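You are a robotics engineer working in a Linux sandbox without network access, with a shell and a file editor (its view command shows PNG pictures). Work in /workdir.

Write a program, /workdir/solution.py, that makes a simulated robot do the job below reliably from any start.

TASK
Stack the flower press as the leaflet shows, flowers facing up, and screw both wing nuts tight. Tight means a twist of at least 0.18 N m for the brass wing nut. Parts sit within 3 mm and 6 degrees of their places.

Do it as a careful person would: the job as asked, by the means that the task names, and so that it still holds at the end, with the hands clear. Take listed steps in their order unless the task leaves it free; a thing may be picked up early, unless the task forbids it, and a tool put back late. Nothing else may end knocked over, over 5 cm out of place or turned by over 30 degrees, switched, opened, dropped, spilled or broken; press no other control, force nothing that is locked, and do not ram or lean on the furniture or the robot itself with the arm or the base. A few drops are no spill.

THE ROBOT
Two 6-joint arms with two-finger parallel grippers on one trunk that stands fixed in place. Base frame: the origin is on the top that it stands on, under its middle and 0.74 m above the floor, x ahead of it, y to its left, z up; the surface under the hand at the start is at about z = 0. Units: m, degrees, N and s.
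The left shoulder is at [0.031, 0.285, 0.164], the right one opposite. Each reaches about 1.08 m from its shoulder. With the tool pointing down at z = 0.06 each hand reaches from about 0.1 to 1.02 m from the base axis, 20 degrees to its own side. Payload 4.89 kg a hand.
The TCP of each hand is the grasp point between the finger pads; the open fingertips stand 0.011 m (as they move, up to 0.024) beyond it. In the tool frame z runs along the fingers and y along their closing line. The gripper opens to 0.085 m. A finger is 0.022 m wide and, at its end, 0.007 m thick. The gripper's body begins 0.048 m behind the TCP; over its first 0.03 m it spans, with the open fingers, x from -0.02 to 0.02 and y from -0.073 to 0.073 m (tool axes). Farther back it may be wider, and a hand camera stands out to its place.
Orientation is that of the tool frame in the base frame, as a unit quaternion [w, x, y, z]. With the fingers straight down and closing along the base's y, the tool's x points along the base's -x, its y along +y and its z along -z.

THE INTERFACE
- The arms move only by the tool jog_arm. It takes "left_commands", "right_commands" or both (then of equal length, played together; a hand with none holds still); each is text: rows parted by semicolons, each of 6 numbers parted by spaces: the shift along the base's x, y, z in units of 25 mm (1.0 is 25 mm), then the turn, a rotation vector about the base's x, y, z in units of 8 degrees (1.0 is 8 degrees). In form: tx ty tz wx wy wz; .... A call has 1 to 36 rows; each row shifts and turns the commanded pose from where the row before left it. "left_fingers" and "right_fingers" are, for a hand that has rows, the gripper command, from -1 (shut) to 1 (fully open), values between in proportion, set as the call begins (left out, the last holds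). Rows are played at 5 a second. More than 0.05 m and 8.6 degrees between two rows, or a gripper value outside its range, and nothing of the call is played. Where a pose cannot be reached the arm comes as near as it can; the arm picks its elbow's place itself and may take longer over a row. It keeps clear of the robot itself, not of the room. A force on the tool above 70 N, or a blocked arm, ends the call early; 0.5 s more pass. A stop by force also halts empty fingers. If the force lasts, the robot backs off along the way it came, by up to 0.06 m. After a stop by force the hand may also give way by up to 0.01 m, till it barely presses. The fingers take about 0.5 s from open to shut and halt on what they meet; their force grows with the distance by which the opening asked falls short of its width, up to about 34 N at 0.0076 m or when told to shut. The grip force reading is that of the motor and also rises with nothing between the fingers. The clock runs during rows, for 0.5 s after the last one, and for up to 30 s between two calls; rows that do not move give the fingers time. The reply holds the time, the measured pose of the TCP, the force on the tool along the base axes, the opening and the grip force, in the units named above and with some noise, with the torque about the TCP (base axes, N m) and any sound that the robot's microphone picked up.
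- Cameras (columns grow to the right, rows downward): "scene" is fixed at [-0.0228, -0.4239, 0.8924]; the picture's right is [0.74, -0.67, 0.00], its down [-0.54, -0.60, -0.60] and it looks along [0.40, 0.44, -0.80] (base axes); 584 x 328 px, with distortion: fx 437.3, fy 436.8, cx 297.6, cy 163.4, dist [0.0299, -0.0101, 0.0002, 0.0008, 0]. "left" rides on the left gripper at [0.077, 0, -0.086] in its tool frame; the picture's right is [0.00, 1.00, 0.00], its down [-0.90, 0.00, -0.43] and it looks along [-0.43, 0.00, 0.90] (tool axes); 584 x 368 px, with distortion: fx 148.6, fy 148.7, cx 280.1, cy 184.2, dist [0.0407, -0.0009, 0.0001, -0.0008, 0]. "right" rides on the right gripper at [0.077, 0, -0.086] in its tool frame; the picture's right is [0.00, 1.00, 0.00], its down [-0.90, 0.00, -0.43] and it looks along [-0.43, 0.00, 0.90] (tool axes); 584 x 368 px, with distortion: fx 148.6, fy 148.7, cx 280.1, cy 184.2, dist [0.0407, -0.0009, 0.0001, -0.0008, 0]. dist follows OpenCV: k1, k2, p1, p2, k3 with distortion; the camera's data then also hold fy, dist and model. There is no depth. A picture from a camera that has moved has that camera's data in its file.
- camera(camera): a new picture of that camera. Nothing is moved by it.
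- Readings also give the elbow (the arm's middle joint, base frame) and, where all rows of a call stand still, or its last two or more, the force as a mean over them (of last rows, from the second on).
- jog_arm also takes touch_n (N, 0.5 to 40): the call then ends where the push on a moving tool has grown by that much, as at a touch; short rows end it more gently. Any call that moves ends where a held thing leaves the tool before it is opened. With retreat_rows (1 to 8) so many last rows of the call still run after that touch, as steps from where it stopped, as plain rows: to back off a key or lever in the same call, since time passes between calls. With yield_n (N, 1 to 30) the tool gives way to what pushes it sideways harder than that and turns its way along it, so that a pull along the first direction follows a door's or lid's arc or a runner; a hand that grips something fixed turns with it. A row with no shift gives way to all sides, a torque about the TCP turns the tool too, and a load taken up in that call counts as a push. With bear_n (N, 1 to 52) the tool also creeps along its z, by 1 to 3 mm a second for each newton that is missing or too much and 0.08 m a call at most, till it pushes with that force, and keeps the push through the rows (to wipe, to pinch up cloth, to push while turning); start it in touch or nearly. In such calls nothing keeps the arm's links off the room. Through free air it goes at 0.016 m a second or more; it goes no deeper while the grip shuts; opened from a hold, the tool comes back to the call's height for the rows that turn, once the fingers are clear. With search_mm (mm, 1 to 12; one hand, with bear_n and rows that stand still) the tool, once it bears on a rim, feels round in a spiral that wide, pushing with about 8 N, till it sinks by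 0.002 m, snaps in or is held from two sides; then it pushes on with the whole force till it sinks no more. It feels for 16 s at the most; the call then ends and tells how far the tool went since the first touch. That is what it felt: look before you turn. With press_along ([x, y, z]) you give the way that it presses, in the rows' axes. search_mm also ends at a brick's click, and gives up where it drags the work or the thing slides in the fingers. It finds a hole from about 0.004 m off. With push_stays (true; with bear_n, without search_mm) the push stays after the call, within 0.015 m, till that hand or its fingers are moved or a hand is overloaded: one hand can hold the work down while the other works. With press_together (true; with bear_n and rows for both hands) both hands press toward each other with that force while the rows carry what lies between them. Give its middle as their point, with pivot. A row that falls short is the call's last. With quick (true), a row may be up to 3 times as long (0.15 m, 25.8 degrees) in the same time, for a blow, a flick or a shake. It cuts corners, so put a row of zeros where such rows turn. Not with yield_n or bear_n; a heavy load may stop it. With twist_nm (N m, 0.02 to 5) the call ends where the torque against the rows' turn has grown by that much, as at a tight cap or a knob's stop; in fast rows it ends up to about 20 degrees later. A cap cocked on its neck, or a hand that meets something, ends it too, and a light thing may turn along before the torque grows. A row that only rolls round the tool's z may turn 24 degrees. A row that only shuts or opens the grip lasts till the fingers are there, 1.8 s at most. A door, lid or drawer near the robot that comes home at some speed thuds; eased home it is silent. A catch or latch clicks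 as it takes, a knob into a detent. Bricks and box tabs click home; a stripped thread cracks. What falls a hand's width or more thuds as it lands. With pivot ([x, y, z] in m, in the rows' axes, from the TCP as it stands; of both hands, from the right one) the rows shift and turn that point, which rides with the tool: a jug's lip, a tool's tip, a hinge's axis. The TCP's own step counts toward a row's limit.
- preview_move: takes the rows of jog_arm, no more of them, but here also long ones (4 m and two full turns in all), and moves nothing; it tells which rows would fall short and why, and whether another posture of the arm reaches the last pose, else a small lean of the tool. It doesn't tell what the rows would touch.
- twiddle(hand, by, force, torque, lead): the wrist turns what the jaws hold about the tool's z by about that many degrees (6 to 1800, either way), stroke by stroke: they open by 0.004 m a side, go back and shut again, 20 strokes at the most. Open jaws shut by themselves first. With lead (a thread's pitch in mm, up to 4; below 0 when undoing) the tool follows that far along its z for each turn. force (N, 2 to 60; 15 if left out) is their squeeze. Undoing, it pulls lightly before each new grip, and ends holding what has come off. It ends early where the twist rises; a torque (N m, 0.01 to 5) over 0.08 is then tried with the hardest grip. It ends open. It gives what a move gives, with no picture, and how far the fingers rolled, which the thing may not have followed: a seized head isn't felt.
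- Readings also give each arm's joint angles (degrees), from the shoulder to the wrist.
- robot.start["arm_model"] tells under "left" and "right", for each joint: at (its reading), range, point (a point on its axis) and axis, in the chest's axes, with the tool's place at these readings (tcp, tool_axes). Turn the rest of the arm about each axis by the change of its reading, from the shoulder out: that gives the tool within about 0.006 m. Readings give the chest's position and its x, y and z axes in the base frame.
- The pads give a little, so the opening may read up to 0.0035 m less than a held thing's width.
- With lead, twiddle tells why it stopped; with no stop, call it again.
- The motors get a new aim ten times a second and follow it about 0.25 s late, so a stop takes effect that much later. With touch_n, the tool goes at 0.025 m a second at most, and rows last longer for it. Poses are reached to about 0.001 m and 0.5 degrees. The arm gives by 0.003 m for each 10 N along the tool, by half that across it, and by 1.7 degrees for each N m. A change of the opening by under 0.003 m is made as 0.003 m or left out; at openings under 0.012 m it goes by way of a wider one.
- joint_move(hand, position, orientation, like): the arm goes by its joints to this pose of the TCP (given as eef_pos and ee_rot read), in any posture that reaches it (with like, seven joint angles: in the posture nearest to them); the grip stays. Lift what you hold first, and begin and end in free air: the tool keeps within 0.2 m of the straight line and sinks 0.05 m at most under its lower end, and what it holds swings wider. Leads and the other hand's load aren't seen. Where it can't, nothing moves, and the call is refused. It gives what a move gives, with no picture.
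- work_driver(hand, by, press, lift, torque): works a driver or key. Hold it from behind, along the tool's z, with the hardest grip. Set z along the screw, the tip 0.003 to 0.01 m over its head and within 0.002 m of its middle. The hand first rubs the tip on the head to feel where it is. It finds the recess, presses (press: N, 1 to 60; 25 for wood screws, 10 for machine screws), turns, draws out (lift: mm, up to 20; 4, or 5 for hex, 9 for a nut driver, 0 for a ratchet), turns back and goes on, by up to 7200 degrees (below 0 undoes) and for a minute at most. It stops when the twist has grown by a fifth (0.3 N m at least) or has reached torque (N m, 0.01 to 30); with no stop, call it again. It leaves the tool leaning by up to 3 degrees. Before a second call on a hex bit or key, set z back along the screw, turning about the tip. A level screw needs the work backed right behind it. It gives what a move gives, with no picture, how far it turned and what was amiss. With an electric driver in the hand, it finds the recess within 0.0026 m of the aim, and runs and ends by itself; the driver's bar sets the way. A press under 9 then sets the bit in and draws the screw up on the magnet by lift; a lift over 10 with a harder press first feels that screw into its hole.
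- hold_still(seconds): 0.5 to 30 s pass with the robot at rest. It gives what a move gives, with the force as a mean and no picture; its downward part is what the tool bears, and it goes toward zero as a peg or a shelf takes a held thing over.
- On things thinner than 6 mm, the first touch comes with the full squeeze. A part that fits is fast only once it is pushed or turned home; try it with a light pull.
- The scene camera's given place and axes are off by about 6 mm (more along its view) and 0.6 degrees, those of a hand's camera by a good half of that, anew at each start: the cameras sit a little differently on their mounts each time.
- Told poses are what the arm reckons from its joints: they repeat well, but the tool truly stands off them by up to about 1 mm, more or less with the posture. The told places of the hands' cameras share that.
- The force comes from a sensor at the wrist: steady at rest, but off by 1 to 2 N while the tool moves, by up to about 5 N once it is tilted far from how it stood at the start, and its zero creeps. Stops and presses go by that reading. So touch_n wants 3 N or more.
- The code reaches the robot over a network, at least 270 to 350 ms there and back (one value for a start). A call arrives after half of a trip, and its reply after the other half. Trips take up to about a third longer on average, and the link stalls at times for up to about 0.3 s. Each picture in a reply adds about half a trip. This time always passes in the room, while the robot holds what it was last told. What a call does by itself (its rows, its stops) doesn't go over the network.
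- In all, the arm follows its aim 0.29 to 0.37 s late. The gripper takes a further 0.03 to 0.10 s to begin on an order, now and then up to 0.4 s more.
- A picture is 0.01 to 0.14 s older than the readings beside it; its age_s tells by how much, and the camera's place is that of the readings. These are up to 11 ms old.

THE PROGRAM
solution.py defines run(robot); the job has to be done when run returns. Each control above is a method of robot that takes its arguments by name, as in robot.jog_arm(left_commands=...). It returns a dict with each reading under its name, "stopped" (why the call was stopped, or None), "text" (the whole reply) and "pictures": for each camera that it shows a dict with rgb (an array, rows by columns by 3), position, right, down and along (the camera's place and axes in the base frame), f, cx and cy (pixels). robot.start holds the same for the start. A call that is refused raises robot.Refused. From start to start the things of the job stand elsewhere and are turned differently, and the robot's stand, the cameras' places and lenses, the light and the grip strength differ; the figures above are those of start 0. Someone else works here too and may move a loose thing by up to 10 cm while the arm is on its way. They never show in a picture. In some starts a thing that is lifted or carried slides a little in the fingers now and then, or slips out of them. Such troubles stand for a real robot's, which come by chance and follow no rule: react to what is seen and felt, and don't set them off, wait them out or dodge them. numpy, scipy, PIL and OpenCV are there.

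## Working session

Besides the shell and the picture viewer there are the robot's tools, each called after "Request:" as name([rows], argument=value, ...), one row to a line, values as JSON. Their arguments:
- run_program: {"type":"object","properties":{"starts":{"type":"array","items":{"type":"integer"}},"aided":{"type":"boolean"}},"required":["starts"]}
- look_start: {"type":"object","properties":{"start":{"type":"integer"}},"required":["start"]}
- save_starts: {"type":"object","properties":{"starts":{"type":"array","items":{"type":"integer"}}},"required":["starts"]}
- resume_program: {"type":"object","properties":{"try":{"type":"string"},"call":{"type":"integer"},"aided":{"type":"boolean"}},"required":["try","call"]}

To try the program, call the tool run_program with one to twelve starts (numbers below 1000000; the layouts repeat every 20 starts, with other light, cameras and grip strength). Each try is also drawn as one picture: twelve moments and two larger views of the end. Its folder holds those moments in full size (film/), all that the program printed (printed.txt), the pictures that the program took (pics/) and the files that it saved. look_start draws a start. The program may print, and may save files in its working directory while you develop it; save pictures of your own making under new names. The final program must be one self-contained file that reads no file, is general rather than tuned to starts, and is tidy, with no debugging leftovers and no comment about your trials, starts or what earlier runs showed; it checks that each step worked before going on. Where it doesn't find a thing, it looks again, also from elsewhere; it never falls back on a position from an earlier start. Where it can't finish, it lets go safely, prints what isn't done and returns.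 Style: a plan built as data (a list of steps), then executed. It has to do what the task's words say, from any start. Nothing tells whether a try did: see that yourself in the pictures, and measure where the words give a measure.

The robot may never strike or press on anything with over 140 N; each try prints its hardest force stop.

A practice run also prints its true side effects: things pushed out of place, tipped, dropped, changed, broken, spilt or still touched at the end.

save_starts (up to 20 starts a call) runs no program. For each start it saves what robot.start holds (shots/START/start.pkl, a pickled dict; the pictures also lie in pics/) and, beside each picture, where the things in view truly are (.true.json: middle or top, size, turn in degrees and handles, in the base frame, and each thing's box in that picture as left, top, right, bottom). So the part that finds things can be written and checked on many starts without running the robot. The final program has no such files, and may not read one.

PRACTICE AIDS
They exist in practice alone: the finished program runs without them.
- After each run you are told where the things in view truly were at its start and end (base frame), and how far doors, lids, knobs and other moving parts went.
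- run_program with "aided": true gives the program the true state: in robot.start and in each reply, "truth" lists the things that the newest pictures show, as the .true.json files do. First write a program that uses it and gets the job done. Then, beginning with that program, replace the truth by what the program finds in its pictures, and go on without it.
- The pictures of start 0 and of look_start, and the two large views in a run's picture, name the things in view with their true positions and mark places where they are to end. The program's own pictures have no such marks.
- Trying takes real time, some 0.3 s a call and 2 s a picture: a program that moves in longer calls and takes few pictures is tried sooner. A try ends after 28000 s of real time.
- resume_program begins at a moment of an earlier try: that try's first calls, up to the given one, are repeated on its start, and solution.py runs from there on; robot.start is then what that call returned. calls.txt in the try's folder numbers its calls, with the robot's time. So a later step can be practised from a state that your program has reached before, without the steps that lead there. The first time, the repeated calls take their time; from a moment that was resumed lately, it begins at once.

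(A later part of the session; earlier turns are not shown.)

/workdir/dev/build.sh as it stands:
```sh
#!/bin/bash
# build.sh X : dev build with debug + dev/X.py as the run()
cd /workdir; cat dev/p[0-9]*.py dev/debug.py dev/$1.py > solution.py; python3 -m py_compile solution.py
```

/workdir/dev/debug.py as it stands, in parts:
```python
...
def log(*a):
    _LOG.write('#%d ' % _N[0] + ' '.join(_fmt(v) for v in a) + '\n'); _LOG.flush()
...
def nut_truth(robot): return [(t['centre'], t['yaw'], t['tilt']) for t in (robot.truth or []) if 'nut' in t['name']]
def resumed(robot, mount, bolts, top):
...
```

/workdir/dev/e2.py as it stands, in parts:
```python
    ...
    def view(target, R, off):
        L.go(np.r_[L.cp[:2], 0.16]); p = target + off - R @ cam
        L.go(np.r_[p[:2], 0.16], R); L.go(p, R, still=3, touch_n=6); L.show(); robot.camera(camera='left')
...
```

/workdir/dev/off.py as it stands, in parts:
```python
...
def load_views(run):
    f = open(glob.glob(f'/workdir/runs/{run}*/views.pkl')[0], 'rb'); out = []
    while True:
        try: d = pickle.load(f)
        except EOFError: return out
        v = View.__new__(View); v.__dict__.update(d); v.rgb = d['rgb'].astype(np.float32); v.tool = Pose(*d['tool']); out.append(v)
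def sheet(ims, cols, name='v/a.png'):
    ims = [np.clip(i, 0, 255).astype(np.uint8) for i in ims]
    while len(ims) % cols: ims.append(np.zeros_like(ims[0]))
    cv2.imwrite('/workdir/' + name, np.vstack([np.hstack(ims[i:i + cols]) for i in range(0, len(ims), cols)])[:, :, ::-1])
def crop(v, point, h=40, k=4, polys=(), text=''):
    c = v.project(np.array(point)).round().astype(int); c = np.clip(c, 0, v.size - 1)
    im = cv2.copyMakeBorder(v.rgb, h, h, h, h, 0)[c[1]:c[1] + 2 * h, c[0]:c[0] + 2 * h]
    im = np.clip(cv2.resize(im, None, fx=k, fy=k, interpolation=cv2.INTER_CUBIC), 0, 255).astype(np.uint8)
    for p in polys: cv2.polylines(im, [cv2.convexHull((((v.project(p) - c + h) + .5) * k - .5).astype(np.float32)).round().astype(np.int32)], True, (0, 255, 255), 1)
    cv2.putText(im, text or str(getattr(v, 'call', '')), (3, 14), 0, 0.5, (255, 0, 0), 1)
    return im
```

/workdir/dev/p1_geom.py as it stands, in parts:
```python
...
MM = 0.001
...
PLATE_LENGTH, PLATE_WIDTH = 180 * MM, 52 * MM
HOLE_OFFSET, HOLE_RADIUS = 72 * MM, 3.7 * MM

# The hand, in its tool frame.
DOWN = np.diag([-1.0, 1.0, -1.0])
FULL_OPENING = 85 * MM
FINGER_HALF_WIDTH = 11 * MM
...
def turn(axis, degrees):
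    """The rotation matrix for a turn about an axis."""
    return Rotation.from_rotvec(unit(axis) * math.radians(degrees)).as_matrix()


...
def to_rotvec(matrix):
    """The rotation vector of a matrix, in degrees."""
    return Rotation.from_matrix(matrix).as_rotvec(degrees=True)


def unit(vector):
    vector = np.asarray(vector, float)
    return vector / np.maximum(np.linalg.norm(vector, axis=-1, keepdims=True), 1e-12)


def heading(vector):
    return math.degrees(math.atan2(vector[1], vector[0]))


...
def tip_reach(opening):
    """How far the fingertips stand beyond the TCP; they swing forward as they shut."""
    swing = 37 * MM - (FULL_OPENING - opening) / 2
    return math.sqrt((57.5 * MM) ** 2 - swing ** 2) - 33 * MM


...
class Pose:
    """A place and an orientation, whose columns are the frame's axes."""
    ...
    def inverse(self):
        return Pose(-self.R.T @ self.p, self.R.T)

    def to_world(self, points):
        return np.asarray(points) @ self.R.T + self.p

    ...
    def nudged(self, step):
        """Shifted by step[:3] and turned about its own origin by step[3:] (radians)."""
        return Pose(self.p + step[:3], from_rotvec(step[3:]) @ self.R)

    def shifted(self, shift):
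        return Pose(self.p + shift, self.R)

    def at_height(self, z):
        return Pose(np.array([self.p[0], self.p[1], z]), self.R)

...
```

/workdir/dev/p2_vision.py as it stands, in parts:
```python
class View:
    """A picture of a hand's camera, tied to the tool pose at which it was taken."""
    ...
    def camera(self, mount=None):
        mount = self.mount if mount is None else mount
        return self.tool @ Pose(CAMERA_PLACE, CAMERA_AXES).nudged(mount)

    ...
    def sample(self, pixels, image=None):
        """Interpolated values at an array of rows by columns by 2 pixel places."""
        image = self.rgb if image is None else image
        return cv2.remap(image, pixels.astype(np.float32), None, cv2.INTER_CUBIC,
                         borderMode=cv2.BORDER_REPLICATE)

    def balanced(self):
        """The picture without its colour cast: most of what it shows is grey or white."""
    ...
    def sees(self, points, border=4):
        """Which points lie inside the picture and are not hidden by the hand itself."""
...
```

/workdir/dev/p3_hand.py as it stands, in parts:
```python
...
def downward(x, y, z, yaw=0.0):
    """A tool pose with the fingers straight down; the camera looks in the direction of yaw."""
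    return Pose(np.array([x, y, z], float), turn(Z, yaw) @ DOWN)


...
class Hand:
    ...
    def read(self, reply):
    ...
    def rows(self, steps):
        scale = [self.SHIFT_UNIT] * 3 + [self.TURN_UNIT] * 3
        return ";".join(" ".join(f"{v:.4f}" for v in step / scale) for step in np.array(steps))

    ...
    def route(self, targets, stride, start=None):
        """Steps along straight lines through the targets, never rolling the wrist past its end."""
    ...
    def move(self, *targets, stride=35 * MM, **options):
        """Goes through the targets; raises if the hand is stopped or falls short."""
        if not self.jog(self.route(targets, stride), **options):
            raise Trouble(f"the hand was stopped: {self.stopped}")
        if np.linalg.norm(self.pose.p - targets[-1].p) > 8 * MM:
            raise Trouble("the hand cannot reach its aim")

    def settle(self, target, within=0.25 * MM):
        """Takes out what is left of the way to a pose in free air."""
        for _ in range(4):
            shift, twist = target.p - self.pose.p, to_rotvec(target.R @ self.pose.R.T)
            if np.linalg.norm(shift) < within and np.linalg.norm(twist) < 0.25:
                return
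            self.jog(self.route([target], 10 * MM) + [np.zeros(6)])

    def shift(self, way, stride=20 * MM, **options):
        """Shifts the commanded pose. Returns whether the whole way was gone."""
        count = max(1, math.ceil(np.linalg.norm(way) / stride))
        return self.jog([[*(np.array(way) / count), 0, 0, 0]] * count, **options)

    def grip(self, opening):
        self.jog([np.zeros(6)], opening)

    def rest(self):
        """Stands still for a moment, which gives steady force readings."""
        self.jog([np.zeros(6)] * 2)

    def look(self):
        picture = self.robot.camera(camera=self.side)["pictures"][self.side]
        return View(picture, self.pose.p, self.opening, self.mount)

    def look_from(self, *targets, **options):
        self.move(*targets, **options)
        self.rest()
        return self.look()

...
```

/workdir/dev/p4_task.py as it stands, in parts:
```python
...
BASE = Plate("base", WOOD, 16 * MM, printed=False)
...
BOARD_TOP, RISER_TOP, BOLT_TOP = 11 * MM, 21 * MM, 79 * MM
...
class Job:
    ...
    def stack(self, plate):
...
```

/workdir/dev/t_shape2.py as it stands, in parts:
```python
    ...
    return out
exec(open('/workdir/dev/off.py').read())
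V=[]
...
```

View /workdir/v/a.png

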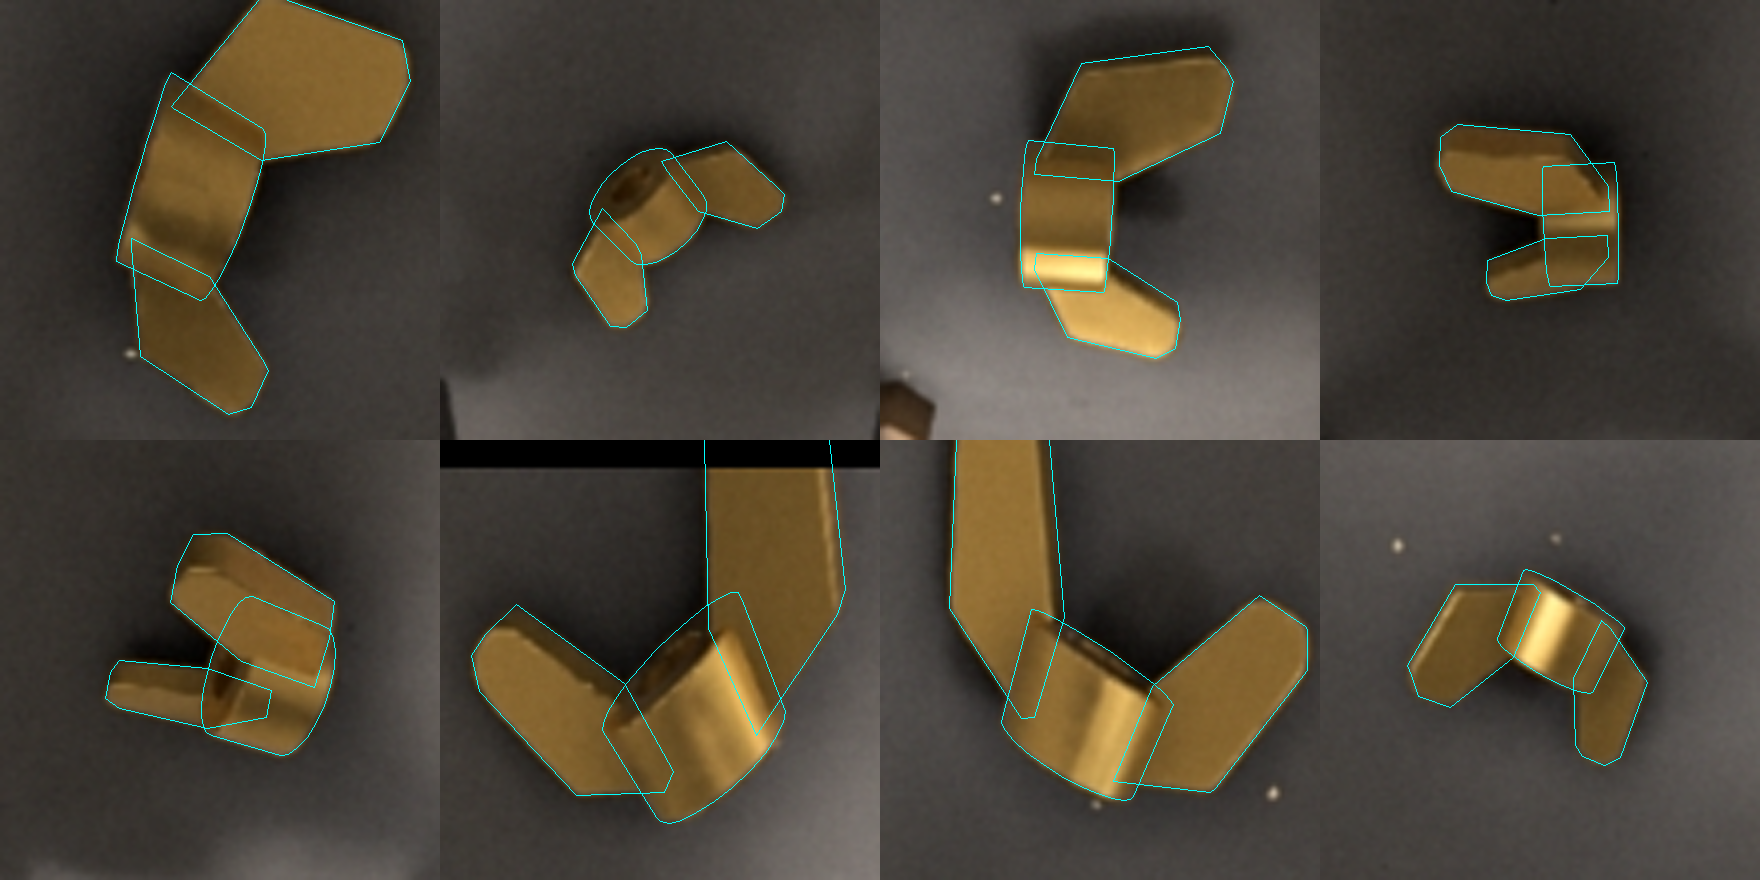

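```bash
cd /workdir
cat > dev/p2b_nut.py <<'E'


def nut_bodies():
    """The wing nut as three convex bodies: x runs along its wings, z up from its seat."""
    boss = [[*(BOSS_RADIUS * turn(Z, angle)[:2, 0]), z]
            for angle in range(0, 360, 20) for z in (0, BOSS_HEIGHT)]
    wings = [[[side * x, y * WING_THICKNESS / 2, z] for x, z in WING_OUTLINE for y in (-1, 1)]
             for side in (-1, 1)]
    return [np.array(body) for body in (boss, *wings)]


NUT_BODIES = nut_bodies()
NUT_POINTS = np.vstack(NUT_BODIES)
NUT_MIDDLE = 8.5 * MM * Z


def brassiness(rgb):
    """Near 1 on brass and 0 on wood and on anything grey."""
    red, green, blue = np.moveaxis(rgb, -1, 0)
    return np.clip((2 * green - red - blue) / (rgb.mean(axis=-1) + 15) / 0.2 - 0.3, 0, 1)


class Patch:
    """What a view shows of the surroundings of a point, in cells of a millimetre."""

    HALF = 32

    def __init__(self, view, centre):
        self.eye = view.camera().p
        self.depth = np.linalg.norm(centre - self.eye)
        along = unit(centre - self.eye)
        right = unit(np.cross(view.camera().R[:, 1], along))
        self.axes = np.column_stack([right, np.cross(along, right), along])
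        steps = np.arange(-self.HALF, self.HALF + 1.0)
        self.cells = np.stack(np.meshgrid(steps, steps), -1)
        self.points = centre + MM * self.cells @ self.axes[:, :2].T
        self.seen = view.sees(self.points)
        self.brass = brassiness(view.sample(view.project(self.points), view.balanced())) * self.seen

    def project(self, points):
        local = (points - self.eye) @ self.axes
        return local[..., :2] / local[..., 2:] * self.depth / MM

    def blob_ray(self):
        """The direction to the middle of the nearest sizeable brass blob, or None."""
        mask = cv2.morphologyEx(np.uint8(self.brass > 0.5), cv2.MORPH_CLOSE, np.ones((3, 3)))
        _, _, stats, middles = cv2.connectedComponentsWithStats(mask)
        blobs = [middle - self.HALF for middle, area in zip(middles[1:], stats[1:, 4]) if area > 90]
        if not blobs:
            return None
        nearest = min(blobs, key=np.linalg.norm)
        return unit(self.axes @ [*(nearest * MM), self.depth])

    def hulls(self, pose):
        return [cv2.convexHull(np.float32(self.project(pose.to_world(body))))[:, 0]
                for body in NUT_BODIES]

    def overlap(self, pose):
        """How much the nut's silhouette and the brass near it have in common, from 0 to 1."""
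        drawn = np.zeros(self.brass.shape, np.uint8)
        for hull in self.hulls(pose):
            cv2.fillConvexPoly(drawn, np.int32(np.round(hull + self.HALF)), 1)
        drawn *= self.seen
        near = cv2.dilate(drawn, np.ones((11, 11)))
        common = np.sum(drawn * self.brass)
        return common / max(drawn.sum() + np.sum(near * self.brass) - common, 100)

    def misfit(self, pose, swell, blur):
        """The blurred silhouette, swollen by so many cells, less the brass that is seen."""
        distance = np.full(self.brass.shape, np.inf)
        for hull in self.hulls(pose):
            hull = hull.astype(float)
            sides = unit(np.roll(hull, -1, axis=0) - hull)
            normals = np.column_stack([sides[:, 1], -sides[:, 0]])
            outside = self.cells @ normals.T - np.sum(normals * hull, axis=1)
            distance = np.minimum(distance, outside.max(axis=-1))
        return (0.5 - 0.5 * np.tanh((distance - swell) / blur) - self.brass)[self.seen]


def fit_nut(patches, pose, slack):
    """Fits the nut's silhouette to the patches. Slack is the expected error of each of the
    pose's six numbers. Returns the pose and its mean overlap with the brass that is seen."""
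    slack = np.array([*slack, 0.3])
    middle = Pose(pose.to_world(NUT_MIDDLE), pose.R)

    def moved(state):
        return middle.nudged((state * slack)[:6]) @ Pose(-NUT_MIDDLE)

    def misfit(state, blur):
        parts = [patch.misfit(moved(state - 1), (state[6] - 1) * slack[6], blur) for patch in patches]
        return np.concatenate(parts + [0.5 * (state - 1)])

    state = np.ones(7)
    for blur in (2.5, 1.2):
        state = least_squares(misfit, state, args=(blur,), loss="soft_l1", f_scale=0.4,
                              diff_step=0.01, max_nfev=8).x
    pose = moved(state - 1)
    return pose, np.mean([patch.overlap(pose) for patch in patches])


def nut_orientations():
    """Orientations that cover every way a wing nut can lie, about 20 degrees apart."""
    for tilt in np.linspace(0, 180, 9):
        count = max(1, round(18 * math.sin(math.radians(tilt))))
        for yaw in np.arange(count) * 360 / count:
            for spin in range(0, 180, 18):
                yield turn(Z, yaw) @ turn(X, tilt) @ turn(Z, spin)


NUT_ORIENTATIONS = list(nut_orientations())


def find_nut(views, guess):
    """The pose and the overlap of a nut near a point, from views in different directions."""
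    for _ in range(2):
        patches = [Patch(view, guess) for view in views]
        rays = [(patch.eye, patch.blob_ray()) for patch in patches]
        rays = [(eye, np.eye(3) - np.outer(ray, ray)) for eye, ray in rays if ray is not None]
        if len(rays) < 2:
            return None, 0.0
        guess = np.linalg.solve(sum(across for _, across in rays) + 0.001 * np.eye(3),
                                sum(across @ eye for eye, across in rays) + 0.001 * guess)
    patches = [Patch(view, guess) for view in views]
    trials = [Pose(guess, orientation) @ Pose(-NUT_MIDDLE) for orientation in NUT_ORIENTATIONS]
    trials.sort(key=lambda pose: -sum(patch.overlap(pose) for patch in patches))
    starts = []
    for pose in trials[:40]:
        if len(starts) < 3 and all(nut_angle(pose, other) > 40 for other in starts):
            starts.append(pose)
    slack = (4 * MM, 4 * MM, 4 * MM, 0.3, 0.3, 0.3)
    return max((fit_nut(patches, pose, slack) for pose in starts), key=lambda fit: fit[1])


def nut_angle(one, other):
    """The angle between two orientations of the nut, whose wings are alike."""
    return min(np.linalg.norm(to_rotvec(one.R.T @ other.R @ turn(Z, spin))) for spin in (0, 180))
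E
python3 - <<'E'
s=open('/workdir/dev/p1_geom.py').read()
s=s.replace('''HOLE_OFFSET, HOLE_RADIUS = 72 * MM, 3.7 * MM
''','''HOLE_OFFSET, HOLE_RADIUS = 72 * MM, 3.7 * MM
BOSS_RADIUS, BOSS_HEIGHT, WING_THICKNESS = 7.5 * MM, 8.7 * MM, 3.5 * MM
WING_OUTLINE = np.array([[5.5, 0.9], [14.85, 5], [17.3, 16.45], [15.55, 18.6], [11, 18.5],
                         [5.5, 9.3]]) * MM
''')
open('/workdir/dev/p1_geom.py','w').write(s)
E
ls dev/p[0-9]*.py; cat dev/e3.py; cat dev/t_cal.py | head -20; python3 - <<'E'
import pickle
for s in (1,8,13):
    L=pickle.load(open(f'/workdir/runs/004_start{s}/log.pkl','rb'))
    print(s,[(d['tag'],d['side'][0]) for d in L])
print(pickle.load(open('/workdir/dev/mounts.pkl','rb')))
E
```

```text
dev/p1_geom.py
dev/p2_vision.py
dev/p2b_nut.py
dev/p3_hand.py
dev/p4_task.py
def run(robot):
    L = Arm(robot, 'left'); Rr = Arm(robot, 'right')
    for A, sg in ((L, 1), (Rr, -1)):
        A.go(A.cp + [-0.1, 0, 0.03], DOWN)
        A.go([0.40, 0.08 + sg * 0.3, 0.30], DOWN, still=2); snap(robot, A, 'survey')
    b = None
    for A, sg in ((L, 1), (Rr, -1)):
        A.go([0.38, 0.05 + sg * 0.05, 0.25], DOWN, still=2); snap(robot, A, 'survey')
        if b is None: b = np.array(truth(LOG[-1], 'base')[0]['centre'])
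        for yaw, dx, dy, z in ((0, 0.06, 0, 0.14), (0, 0.08, 0, 0.075), (90, 0.03, 0.06, 0.125), (90, 0, 0, 0.115), (180 - 20 * sg, 0.0, 0, 0.125), (0, 0.03, 0, 0.125), (-90, 0.03, -0.06, 0.125), (-90, 0, 0, 0.115)):
            if yaw > 100:
                continue
            A.go([b[0] + dx, b[1] + dy, max(z, 0.12)], rz(yaw) @ DOWN)
            A.go([b[0] + dx, b[1] + dy, z], still=3); A.show(); snap(robot, A, 'base')
            if z < 0.12: A.go([b[0] + dx, b[1] + dy, 0.125])
        A.go([b[0] + 0.05, b[1], 0.14], DOWN)
        for t in truth(LOG[2], 'nut'):
            n = np.array(t['centre'])
            for yaw, tilt in ((0, 0), (70, 0), (-70, 0)):
                R = rz(yaw) @ DOWN
                p = np.r_[n[:2], 0.065] + rz(yaw) @ [0.03 if yaw else 0.0, 0, 0]
                p[0] = min(p[0], b[0] + 0.19)
                A.go(np.r_[p[:2], 0.1], R); A.go(p, R, still=3); A.show(); snap(robot, A, 'nut')
            A.go(np.r_[p[:2], 0.1], DOWN)
        A.go([0.40, 0.08 + sg * 0.35, 0.30], DOWN)
import pickle, sys, time
exec(open('dev/p1_geom.py').read()); exec(open('dev/p2_vision.py').read())
np.set_printoptions(precision=2, suppress=True, linewidth=200)
def calibrate(views, plates, mount):
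    for reach in (8*MM,4*MM,1.5*MM,MM):
        edges=[(k,find_edges(v,p,t,reach)) for k,(p,t) in enumerate(plates) for v in views]
        edges=[(k,e) for k,e in edges if len(e.index)>8]
        def moved(x): return [p.nudged(np.r_[x[7+3*k:9+3*k]*MM,0,0,0,x[9+3*k]*0.01]) for k,(p,t) in enumerate(plates)]
        def mis(x):
            m=mount+x[:6]*np.r_[MM,MM,MM,.01,.01,.01]; P=moved(x)
            return np.concatenate([e.misfit(P[k],m)+x[6] for k,e in edges]+[0.01*x])
        r=least_squares(mis,np.zeros(7+3*len(plates)),loss='cauchy',f_scale=1.0 if reach>2*MM else 0.3)
        mount+=r.x[:6]*np.r_[MM,MM,MM,.01,.01,.01]
        plates=[(P,t) for P,(p,t) in zip(moved(r.x),plates)]
    res=np.concatenate([e.misfit(plates[k][0])+r.x[6] for k,e in edges]); idx=np.concatenate([e.index for k,e in edges])
    print('mount',mount[:3]*1000,np.degrees(mount[3:]),'bias %.2f'%r.x[6],'mad %.3f'%np.median(np.abs(res)),len(res),'hole res %.2f'%np.median(res[ON_HOLE[idx]]), 'hole out %.2f in %.2f'%(np.median(res[ON_HOLE[idx]&(np.abs(OUTLINE[idx,0])>HOLE_OFFSET+2.5*MM)]),np.median(res[ON_HOLE[idx]&(np.abs(OUTLINE[idx,0])<HOLE_OFFSET-2.5*MM)])))
    return plates
if __name__=='__main__':
  M={}
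  for s in (1,8,13):
1 [('survey', 'l'), ('survey', 'r'), ('survey', 'l'), ('base', 'l'), ('base', 'l'), ('base', 'l'), ('base', 'l'), ('base', 'l'), ('base', 'l'), ('base', 'l'), ('nut', 'l'), ('nut', 'l'), ('nut', 'l'), ('nut', 'l'), ('nut', 'l'), ('nut', 'l'), ('survey', 'r'), ('base', 'r'), ('base', 'r'), ('base', 'r'), ('base', 'r'), ('base', 'r'), ('base', 'r'), ('base', 'r'), ('nut', 'r'), ('nut', 'r'), ('nut', 'r'), ('nut', 'r'), ('nut', 'r'), ('nut', 'r')]
8 [('survey', 'l'), ('survey', 'r'), ('survey', 'l'), ('base', 'l'), ('base', 'l'), ('base', 'l'), ('base', 'l'), ('base', 'l'), ('base', 'l'), ('base', 'l'), ('nut', 'l'), ('nut', 'l'), ('nut', 'l'), ('nut', 'l'), ('nut', 'l'), ('nut', 'l'), ('survey', 'r'), ('base', 'r'), ('base', 'r'), ('base', 'r'), ('base', 'r'), ('base', 'r'), ('base', 'r'), ('base', 'r'), ('nut', 'r'), ('nut', 'r'), ('nut', 'r'), ('nut', 'r'), ('nut', 'r'), ('nut', 'r')]
13 [('survey', 'l'), ('survey', 'r'), ('survey', 'l'), ('base', 'l'), ('base', 'l'), ('base', 'l'), ('base', 'l'), ('base', 'l'), ('base', 'l'), ('base', 'l'), ('nut', 'l'), ('nut', 'l'), ('nut', 'l'), ('nut', 'l'), ('nut', 'l'), ('nut', 'l'), ('survey', 'r'), ('base', 'r'), ('base', 'r'), ('base', 'r'), ('base', 'r'), ('base', 'r'), ('base', 'r'), ('base', 'r'), ('nut', 'r'), ('nut', 'r'), ('nut', 'r'), ('nut', 'r'), ('nut', 'r'), ('nut', 'r')]
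{(1, 'left'): array([-0.00481429,  0.0005885 ,  0.00161017, -0.00745052, -0.00551208,
       -0.00582779]), (1, 'right'): array([ 0.00211502, -0.0016975 , -0.00762038,  0.00113632,  0.00022836,
        0.00140538]), (8, 'left'): array([-0.00269692, -0.00040692,  0.00194448, -0.00432664,  0.00373799,
        0.00037676]), (8, 'right'): array([-3.01025906e-03,  6.46096356e-04,  1.09688892e-03,  4.83284637e-05,
       -2.71414424e-03,  2.36857657e-03]), (13, 'left'): array([ 0.00281335, -0.00262494,  0.00273926, -0.00608237,  0.00546574,
       -0.00262942]), (13, 'right'): array([ 5.82554902e-03, -8.58823943e-04, -6.57016716e-03, -7.82099586e-06,
        9.57458051e-04,  4.55433576e-03])}
```

```bash
cd /workdir; cat >> dev/off.py <<'E'
def views004(s, side, tag):
    M = pickle.load(open('/workdir/dev/mounts.pkl', 'rb')); out = []
    for d in pickle.load(open(f'/workdir/runs/004_start{s}/log.pkl', 'rb')):
        if d['side'] == side and d['tag'] == tag:
            v = View(d['pic'], d['p'], d['w'], M[s, side]); v.truth = d['truth']; out.append(v)
    return out
def nutcrop(v, pose, h=40, k=3, text=''):
    return crop(v, pose.to_world(NUT_MIDDLE), h, k, [pose.to_world(b) for b in NUT_BODIES], text)
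def nutinfo(p):
    return 'c %s axis head %.0f tilt %.1f roll %.1f spanhead %.0f low %.1f' % (p.to_world(9.4*MM*Z)*1000, heading(p.R[:,2]), p.tilt, math.degrees(math.asin(p.R[2,0])), p.yaw, p.to_world(NUT_POINTS)[:,2].min()*1000)
E
cat > dev/t_nut.py <<'E'
exec(open('/workdir/dev/off.py').read())
ims=[]
for s in (1,8,13):
    for side in ('left','right'):
        V=views004(s,side,'nut')
        T=[t for t in views004(s,'left','survey')[1].truth if 'nut' in t['name']]
        for k,t in enumerate(T):
            vs=V[3*k:3*k+3]; t0=time.time()
            p,o=find_nut(vs,np.array(t['centre'])+[0.006,-0.005,0.004])
            now=[x for x in vs[-1].truth if 'nut' in x['name'] and np.linalg.norm(np.array(x['centre'])-t['centre'])<0.03]
            print(s,side,[(x['centre'],x['yaw'],x['tilt']) for x in now],nutinfo(p),'%.2f %.1fs'%(o,time.time()-t0))
            for v in vs:
                ims.append(nutcrop(v,p,30,3))
            ims.append(np.repeat(cv2.resize(Patch(vs[0],p.to_world(NUT_MIDDLE)).brass*255,(180,180))[...,None],3,2))
sheet(ims,8)
E
python3 dev/t_nut.py
```

```text
1 left [([0.46, 0.146, 0.019], 72.0, 90)] c [460.23 145.54  19.79] axis head -17 tilt 89.2 roll -0.0 spanhead -107 low 12.3 0.65 4.0s
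1 left [([0.483, 0.031, 0.01], -129.0, 0)] c [483.45  31.37   9.95] axis head -102 tilt 0.5 roll 0.4 spanhead 51 low 0.5 0.53 4.3s
1 right [([0.46, 0.146, 0.019], 72.0, 90)] c [460.1  145.92  20.05] axis head -17 tilt 90.0 roll 0.5 spanhead 73 low 12.7 0.63 4.3s
1 right [([0.483, 0.031, 0.01], -129.0, 0)] c [483.41  31.38   9.76] axis head -98 tilt 1.8 roll -1.6 spanhead -129 low 0.1 0.50 4.0s
8 left [([0.481, 0.254, 0.012], 139.0, 26)] c [482.07 253.65  11.26] axis head -14 tilt 26.4 roll 23.7 spanhead 138 low -0.5 0.52 4.2s
8 left [([0.369, -0.046, 0.019], -115.0, 90)] c [368.44 -45.53  19.29] axis head 154 tilt 98.3 roll 0.6 spanhead -116 low 12.1 0.67 4.2s
8 right [([0.481, 0.254, 0.012], 139.0, 26)] c [482.31 254.07  11.61] axis head -6 tilt 26.7 roll 21.9 spanhead 137 low -0.1 0.48 4.2s
8 right [([0.369, -0.046, 0.019], -115.0, 90)] c [368.52 -45.58  18.97] axis head 154 tilt 95.9 roll 0.7 spanhead -116 low 11.7 0.69 3.7s
13 left [([0.406, 0.298, 0.019], 54.0, 90)] c [405.56 297.76  19.13] axis head -35 tilt 89.5 roll 0.2 spanhead 55 low 11.7 0.70 4.1s
13 left [([0.431, -0.117, 0.019], 123.0, 90)] c [ 430.97 -116.65   19.33] axis head 34 tilt 88.7 roll -0.4 spanhead 124 low 11.7 0.65 3.8s
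13 right [([0.406, 0.298, 0.019], 54.0, 90)] c [405.97 297.51  19.85] axis head -35 tilt 90.9 roll -0.8 spanhead 55 low 12.5 0.67 3.5s
13 right [([0.431, -0.117, 0.019], 123.0, 90)] c [ 431.   -116.95   19.1 ] axis head 34 tilt 85.9 roll 0.3 spanhead -56 low 11.1 0.68 3.7s
```

View /workdir/v/a.png

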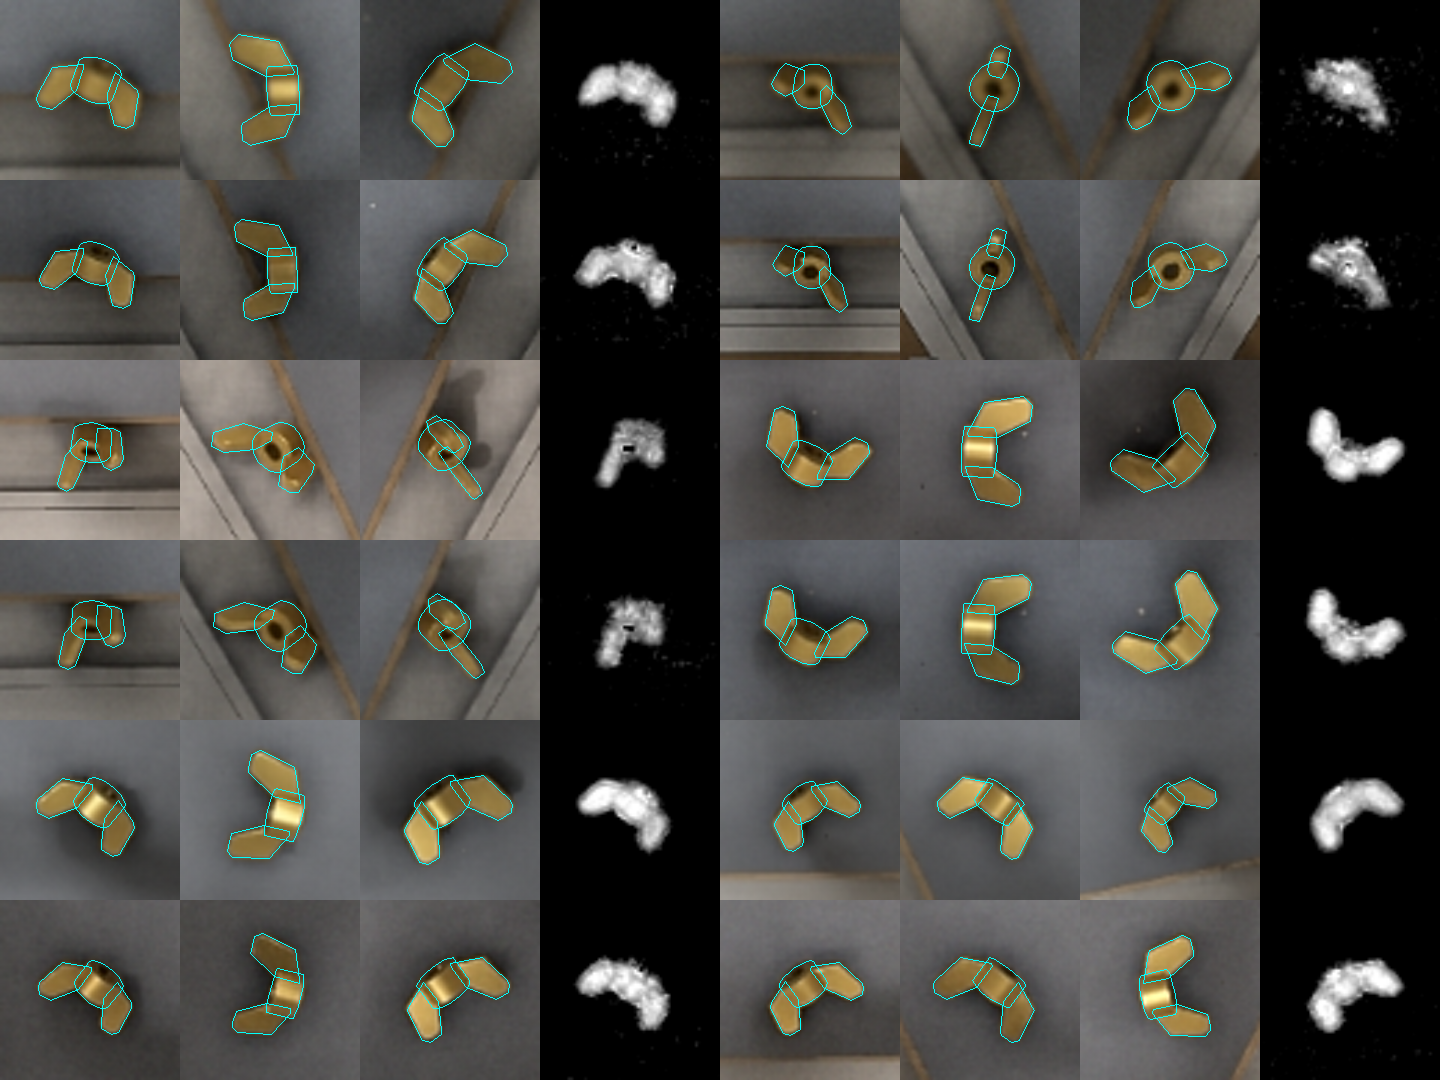

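```bash
cd /workdir; python3 - <<'E'
s=open('/workdir/dev/p2b_nut.py').read()
s=s.replace('''    """Near 1 on brass and 0 on wood and on anything grey."""
    red, green, blue = np.moveaxis(rgb, -1, 0)
    return np.clip((2 * green - red - blue) / (rgb.mean(axis=-1) + 15) / 0.2 - 0.3, 0, 1)
''','''    """About 0.2 on brass and 0 on wood and on anything grey."""
    red, green, blue = np.moveaxis(rgb, -1, 0)
    return (2 * green - red - blue) / (rgb.mean(axis=-1) + 15)
''')
s=s.replace('''        self.brass = brassiness(view.sample(view.project(self.points), view.balanced())) * self.seen
''','''        brass = brassiness(view.sample(view.project(self.points), view.balanced())) * self.seen
        full = max(np.sort(brass, axis=None)[-150], 0.12)
        self.brass = np.clip((brass / full - 0.25) / 0.6, 0, 1)
''')
open('/workdir/dev/p2b_nut.py','w').write(s)
E
python3 dev/t_nut.py
```

```text
1 left [([0.46, 0.146, 0.019], 72.0, 90)] c [460.29 145.64  19.75] axis head -18 tilt 91.1 roll -0.1 spanhead 72 low 12.4 0.80 3.8s
1 left [([0.483, 0.031, 0.01], -129.0, 0)] c [483.48  31.41  10.36] axis head -72 tilt 1.6 roll 0.9 spanhead 51 low 0.8 0.75 3.6s
1 right [([0.46, 0.146, 0.019], 72.0, 90)] c [460.26 145.79  19.88] axis head -17 tilt 90.7 roll 0.1 spanhead 73 low 12.5 0.82 3.7s
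1 right [([0.483, 0.031, 0.01], -129.0, 0)] c [483.3   31.31  10.2 ] axis head -95 tilt 1.3 roll 1.1 spanhead 51 low 0.6 0.77 3.8s
8 left [([0.481, 0.254, 0.012], 139.0, 26)] c [481.78 253.94  11.32] axis head -16 tilt 25.1 roll 22.8 spanhead 137 low -0.4 0.81 3.9s
8 left [([0.369, -0.046, 0.019], -115.0, 90)] c [368.47 -45.54  19.15] axis head 154 tilt 95.8 roll 0.0 spanhead -116 low 11.9 0.83 4.1s
8 right [([0.481, 0.254, 0.012], 139.0, 26)] c [481.57 254.17  11.99] axis head -12 tilt 25.9 roll 23.0 spanhead 139 low 0.3 0.80 3.6s
8 right [([0.369, -0.046, 0.019], -115.0, 90)] c [368.54 -45.54  19.09] axis head 154 tilt 95.4 roll 0.7 spanhead -116 low 11.8 0.82 3.5s
13 left [([0.406, 0.298, 0.019], 54.0, 90)] c [405.58 297.82  19.03] axis head -35 tilt 91.1 roll -0.1 spanhead 55 low 11.7 0.82 3.4s
13 left [([0.431, -0.117, 0.019], 123.0, 90)] c [ 431.02 -116.56   19.19] axis head 34 tilt 89.9 roll 0.2 spanhead 124 low 11.8 0.82 3.9s
13 right [([0.406, 0.298, 0.019], 54.0, 90)] c [406.05 297.66  19.6 ] axis head -35 tilt 90.9 roll -1.6 spanhead 55 low 12.2 0.81 4.0s
13 right [([0.431, -0.117, 0.019], 123.0, 90)] c [ 431.04 -116.94   19.13] axis head 34 tilt 89.3 roll -0.3 spanhead 124 low 11.6 0.81 4.2s
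```

```bash
cd /workdir; python3 - <<'E'
import pickle, numpy as np
np.set_printoptions(precision=3, suppress=True, linewidth=200)
s=pickle.load(open('shots/4/start.pkl','rb'))
m=s['arm_model']['right']
for k,v in m.items(): print(k, np.array(v) if not isinstance(v,(str,dict)) else v)
print(s['text'][:2500])
E
```

```text
at [-9.24 -1.27  0.   92.05 90.77 90.   -9.23]
range [[-170.  170.]
 [ -95.  112.]
 [   0.    0.]
 [   2.  164.]
 [ -66.  273.]
 [-170.  170.]
 [-175.  175.]]
point [[ 0.06  -0.42   0.   ]
 [ 0.082 -0.284  0.   ]
 [ 0.082 -0.284  0.   ]
 [ 0.052 -0.412  0.425]
 [ 0.439 -0.474  0.42 ]
 [ 0.459 -0.349  0.42 ]
 [ 0.558 -0.365  0.32 ]]
axis [[ 0.     0.     1.   ]
 [ 0.161  0.987  0.   ]
 [ 0.     0.     0.   ]
 [ 0.161  0.987  0.   ]
 [-0.161 -0.987  0.   ]
 [-0.987  0.161  0.   ]
 [-0.     0.    -1.   ]]
slides [False False False False False False False]
tcp [ 0.558 -0.365  0.177]
tool_axes [[-1.  0.  0.]
 [ 0.  1.  0.]
 [-0.  0. -1.]]
clock: 0.0
left_eef_pos: [0.6123, 0.147, 0.2771]
left_ee_rot: [-0.001, 0.0, 1.0, 0.0]
left_force: [0.0, 0.0, 0.0]
left_torque: [0.0, 0.0, 0.0]
left_grip_width: 0.0853
left_grasp_force: 0.0
left_joint angles: [13.7, 15.4, 0.0, 82.5, 97.9, 90.0, 13.8]
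left_elbow: [0.168, 0.3861, 0.5741]
right_eef_pos: [0.558, -0.3653, 0.3416]
right_ee_rot: [0.0, 0.0, 1.0, 0.0]
right_force: [0.0, 0.0, 0.0]
right_torque: [0.0, 0.0, 0.0]
right_grip_width: 0.0853
right_grasp_force: 0.1
right_joint angles: [-9.2, -1.3, 0.0, 92.1, 90.8, 90.0, -9.2]
right_elbow: [0.0521, -0.4121, 0.5891]
chest position: [-0.0, 0.0002, 0.164]
chest axes: [[1.0, 0.0, 0.0], [0.0, 1.0, 0.0], [0.0, 0.0, 1.0]]
```

```bash
cd /workdir; cat >> dev/debug.py <<'E'
def nutinfo(p):
    return 'c %s axis head %.0f tilt %.1f roll %.1f span %.0f low %.1f' % (np.round(p.to_world(9.4*MM*Z)*1000, 1), heading(p.R[:,2]), p.tilt, math.degrees(math.asin(p.R[2,0])), p.yaw, p.to_world(NUT_POINTS)[:,2].min()*1000)
E
cat > dev/x3.py <<'E'
def run(robot):
    robot, j = resumed(robot, [-1.31,1.73,-0.36,4.08,-9.61,-8.32], [(0.2651,0.0178),(0.2652,0.1619)], 0.071); h = j.hand
    g = np.array([0.439, -0.044, 0.018])
    h.move(downward(g[0], g[1], 0.14), opening=FULL_OPENING)
    views = [h.look_from(downward(g[0], g[1], 0.105, yaw)) for yaw in (-70, 70, 0)]
    nut, o = find_nut(views, g); log('nut', nutinfo(nut), o, nut_truth(robot))
    yaw = heading(-nut.R[:, 2])
    c = nut.to_world(13.5 * MM * Z)
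    grasp = downward(c[0], c[1], BOARD_TOP + tip_reach(44 * MM), yaw)
    v = h.look_from(grasp.shifted(22 * MM * Z), opening=44 * MM)
    n2, o = fit_nut([Patch(v, nut.to_world(NUT_MIDDLE))], nut, (3*MM, 3*MM, 0.2*MM, .02, .02, .1)); log('nut2', nutinfo(n2), o)
    h.settle(grasp.shifted(22 * MM * Z), 0.5 * MM)
    done = h.shift(-26 * MM * Z, stride=3 * MM, touch_n=3.5); log('touch', done, h.pose.p - grasp.p, h.force)
    h.shift(1.8 * MM * Z); h.rest(); log('up', h.pose.p - grasp.p, h.force)
    h.grip(0); log('grip', h.opening, h.force, h.torque, h.pose.p - grasp.p)
    h.look(); log(nut_truth(robot))
    held = h.pose.inverse() @ nut
    v = h.look_from(h.pose.at_height(0.135)); log('lifted', h.opening, nut_truth(robot))
    n2, o = fit_nut([Patch(v, (v.tool @ held).to_world(NUT_MIDDLE))], v.tool @ held, (2*MM, 2*MM, 1*MM, .2, .2, .2)); log('held', nutinfo(n2), o)
    base = j.places[BASE]
    site = base.to_world([35 * MM, 0, 0]) * [1, 1, 0] + j.stack_top * Z
    R = turn(Z, 80) @ turn(Y, 68) @ DOWN
    pts = Pose(np.zeros(3), R).to_world(held.to_world(NUT_POINTS)); low = pts[np.argmin(pts[:, 2])]
    place = Pose(site - low + turn(Z, 80) @ X * -7.5 * MM, R); log('place', place.p, low)
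    h.move(downward(site[0], site[1], 0.16, 80))
    r = robot.preview_move(right_commands=h.rows(h.route([place.at_height(0.15), place], 35 * MM))); log(r['text'][:600])
    v = h.look_from(place.at_height(0.15), place.shifted(12 * MM * Z)); log('leaning', h.opening, h.force, nut_truth(robot), robot.camera(camera='scene') and '')
    n2, o = fit_nut([Patch(v, (v.tool @ held).to_world(NUT_MIDDLE))], v.tool @ held, (2*MM, 2*MM, 1*MM, .2, .2, .2)); log('held', nutinfo(n2), o)
    done = h.shift(-17 * MM * Z, stride=2 * MM, touch_n=3); log('touch', done, h.pose.p - place.p, h.force)
    h.look(); log(nut_truth(robot))
    h.grip(48 * MM); h.rest(); h.look(); log('released', nut_truth(robot))
    h.move(h.pose.shifted(-25 * MM * R[:, 2]), h.pose.shifted(-25 * MM * R[:, 2] + 50 * MM * Z), downward(site[0], site[1], 0.16, 80))
    views = [h.look_from(downward(site[0], site[1], 0.13, yaw), opening=FULL_OPENING) for yaw in (140, 70, 0)]
    nut, o = find_nut(views, site + 9 * MM * Z); log('nut', nutinfo(nut), o, nut_truth(robot))
    h.rest()
E
dev/build.sh x3
```

```text
(no output)
```

Request:
resume_program(try="006_start4", call=193, aided=true)

```text
start 4: the program ran to its end; ended at 408 s after 44 calls; force stops 0; side effects: none; picture: runs/007_start4/film.png
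truly, at the start (base frame, m): yellow blotter pad middle [0.22, -0.14, 0.025], turned -90.0 degrees; pink blotter pad middle [0.305, 0.32, 0.025], turned -90.0 degrees; blue blotter pad middle [0.305, -0.14, 0.025], turned -90.0 degrees; white cover pad middle [0.22, 0.32, 0.025], turned -90.0 degrees; flower press top middle [0.37, 0.09, 0.027], turned -90.0 degrees; brass wing nut middle [0.378, 0.311, 0.019], turned 64.0 degrees; brass wing nut middle [0.439, -0.047, 0.019], turned -86.0 degrees; flower press leaflet middle [0.594, 0.145, 0.133], turned -93.0 degrees; grey project board middle [0.32, 0.09, 0.011], turned -90.0 degrees; flower press base middle [0.265, 0.09, 0.045], turned -90.0 degrees
truly, at the end (base frame, m): yellow blotter pad middle [0.265, 0.091, 0.031], turned -90.0 degrees; pink blotter pad middle [0.265, 0.091, 0.039], turned -90.0 degrees; blue blotter pad middle [0.266, 0.091, 0.047], turned -90.0 degrees; white cover pad middle [0.266, 0.091, 0.055], turned -90.0 degrees; flower press top middle [0.265, 0.09, 0.065], turned -90.0 degrees; brass wing nut middle [0.379, 0.313, 0.018], turned 64.0 degrees; brass wing nut middle [0.268, 0.125, 0.08], turned 62.0 degrees; flower press base middle [0.265, 0.09, 0.045], turned -90.0 degrees; grey project board middle [0.32, 0.09, 0.011], turned -90.0 degrees; flower press leaflet middle [0.594, 0.145, 0.133], turned -93.0 degrees
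```

```bash
cd /workdir; cat runs/007_start4/dev_log.txt; tail -50 runs/007_start4/calls.txt | cut -c1-150; python3 - <<'E'
exec(open('/workdir/dev/off.py').read())
V=load_views('007')
ims=[crop(v,v.tool.to_world([0,0,0.02]),60,3) for v in V]
sheet(ims,4)
E
ls runs/007_start4/pics | tail -30
```

```text
#10 nut c [438.8 -44.4  18.6] axis head -174 tilt 98.7 roll 21.9 span -88 low 9.5 0.8264 (((0.379 0.313 0.018) 64 90) ((0.439 -0.044 0.018) -86 90))
#13 nut2 c [439.4 -43.7  18.8] axis head -178 tilt 92.8 roll 21.8 span -89 low 10.3 0.8416
#15   STOP jog_arm stopped in row 9 (right hand): the force on the tool changed by as much as was asked; the commanded pose now lies on the row's line, as far along as t
#15 touch False [-0.0003 -0.0001 -0.0004] [0.0000 0.1000 0.9000]
#17 up [-0.0003 -0.0002 0.0013] [0.0000 0.3000 0.3000]
#18 grip 0.0335 [-0.5000 -0.5000 1.50] [0.0500 0.0300 0.0100] [-0.0004 -0.0002 0.0017]
#19 (((0.379 0.313 0.018) 64 90) ((0.439 -0.045 0.018) -86 90))
#22 lifted 0.0335 (((0.379 0.313 0.018) 64 90) ((0.439 -0.045 0.118) -86 90))
#22 held c [438.9 -44.3 118.5] axis head -173 tilt 86.7 roll 14.1 span -82 low 110.5 0.816
#22 place [0.2677 0.1319 0.0931] [-0.0038 -0.0145 -0.0221]
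#24 every row is in reach
#28 leaning 0.0335 [1.70 1.60 1.40] (((0.379 0.313 0.018) 64 90) ((0.267 0.118 0.094) 7 22)) 
#28 held c [266.7 118.1  94.8] axis head -105 tilt 22.9 roll 8.9 span 7 low 83.3 0.8332
#29   STOP jog_arm stopped in row 9 (right hand): the force on the tool changed by as much as was asked; the commanded pose now lies on the row's line, as far along as t
#29 touch False [0.0014 -0.0003 -0.0014] [2.20 0.7000 2.80]
#30 (((0.379 0.313 0.018) 64 90) ((0.267 0.121 0.082) 61 17))
#33 released (((0.379 0.313 0.018) 64 90) ((0.268 0.125 0.08) 62 0))
#43 nut c [267.8 124.5  82.7] axis head 159 tilt 1.8 roll 0.2 span 61 low 73.1 0.7548 (((0.379 0.313 0.018) 64 90) ((0.268 0.125 0.08) 62 0))
188 321.3 s camera
189 328.5 s jog_arm
190 330.4 s jog_arm
191 331.7 s jog_arm
192 332.1 s camera
193 335.4 s jog_arm
194 337.5 s jog_arm
195 340.3 s jog_arm
196 341.6 s jog_arm
197 342.0 s camera
198 346.5 s jog_arm
199 347.9 s jog_arm
200 348.2 s camera
201 351.1 s jog_arm
202 352.5 s jog_arm
203 352.9 s camera
204 357.1 s jog_arm
205 358.4 s jog_arm
206 358.8 s camera
207 360.5 s jog_arm
208 363.4 s jog_arm
209 364.5 s jog_arm
210 365.9 s jog_arm
211 367.2 s jog_arm
212 367.6 s camera
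213 369.3 s jog_arm
214 370.6 s jog_arm
215 371.0 s camera
216 374.2 s jog_arm
217 374.7 s preview_move
218 377.8 s jog_arm
219 379.2 s jog_arm
220 379.5 s camera
221 380.0 s camera
222 383.1 s jog_arm
223 383.5 s camera
224 385.2 s jog_arm
225 386.6 s jog_arm
226 386.9 s camera
227 390.5 s jog_arm
228 393.0 s jog_arm
229 394.4 s jog_arm
230 394.7 s camera
231 397.7 s jog_arm
232 399.1 s jog_arm
233 399.4 s camera
234 402.4 s jog_arm
235 403.7 s jog_arm
236 404.1 s camera
237 408.2 s jog_arm
237_right.json
237_right.png
240_right.json
240_right.png
243_right.json
243_right.png
247_right.json
247_right.png
253_right.json
253_right.png
256_right.json
256_right.png
262_right.json
262_right.png
263_scene.json
263_scene.png
265_right.json
265_right.png
268_right.json
268_right.png
272_right.json
272_right.png
275_right.json
275_right.png
279_right.json
279_right.png
```

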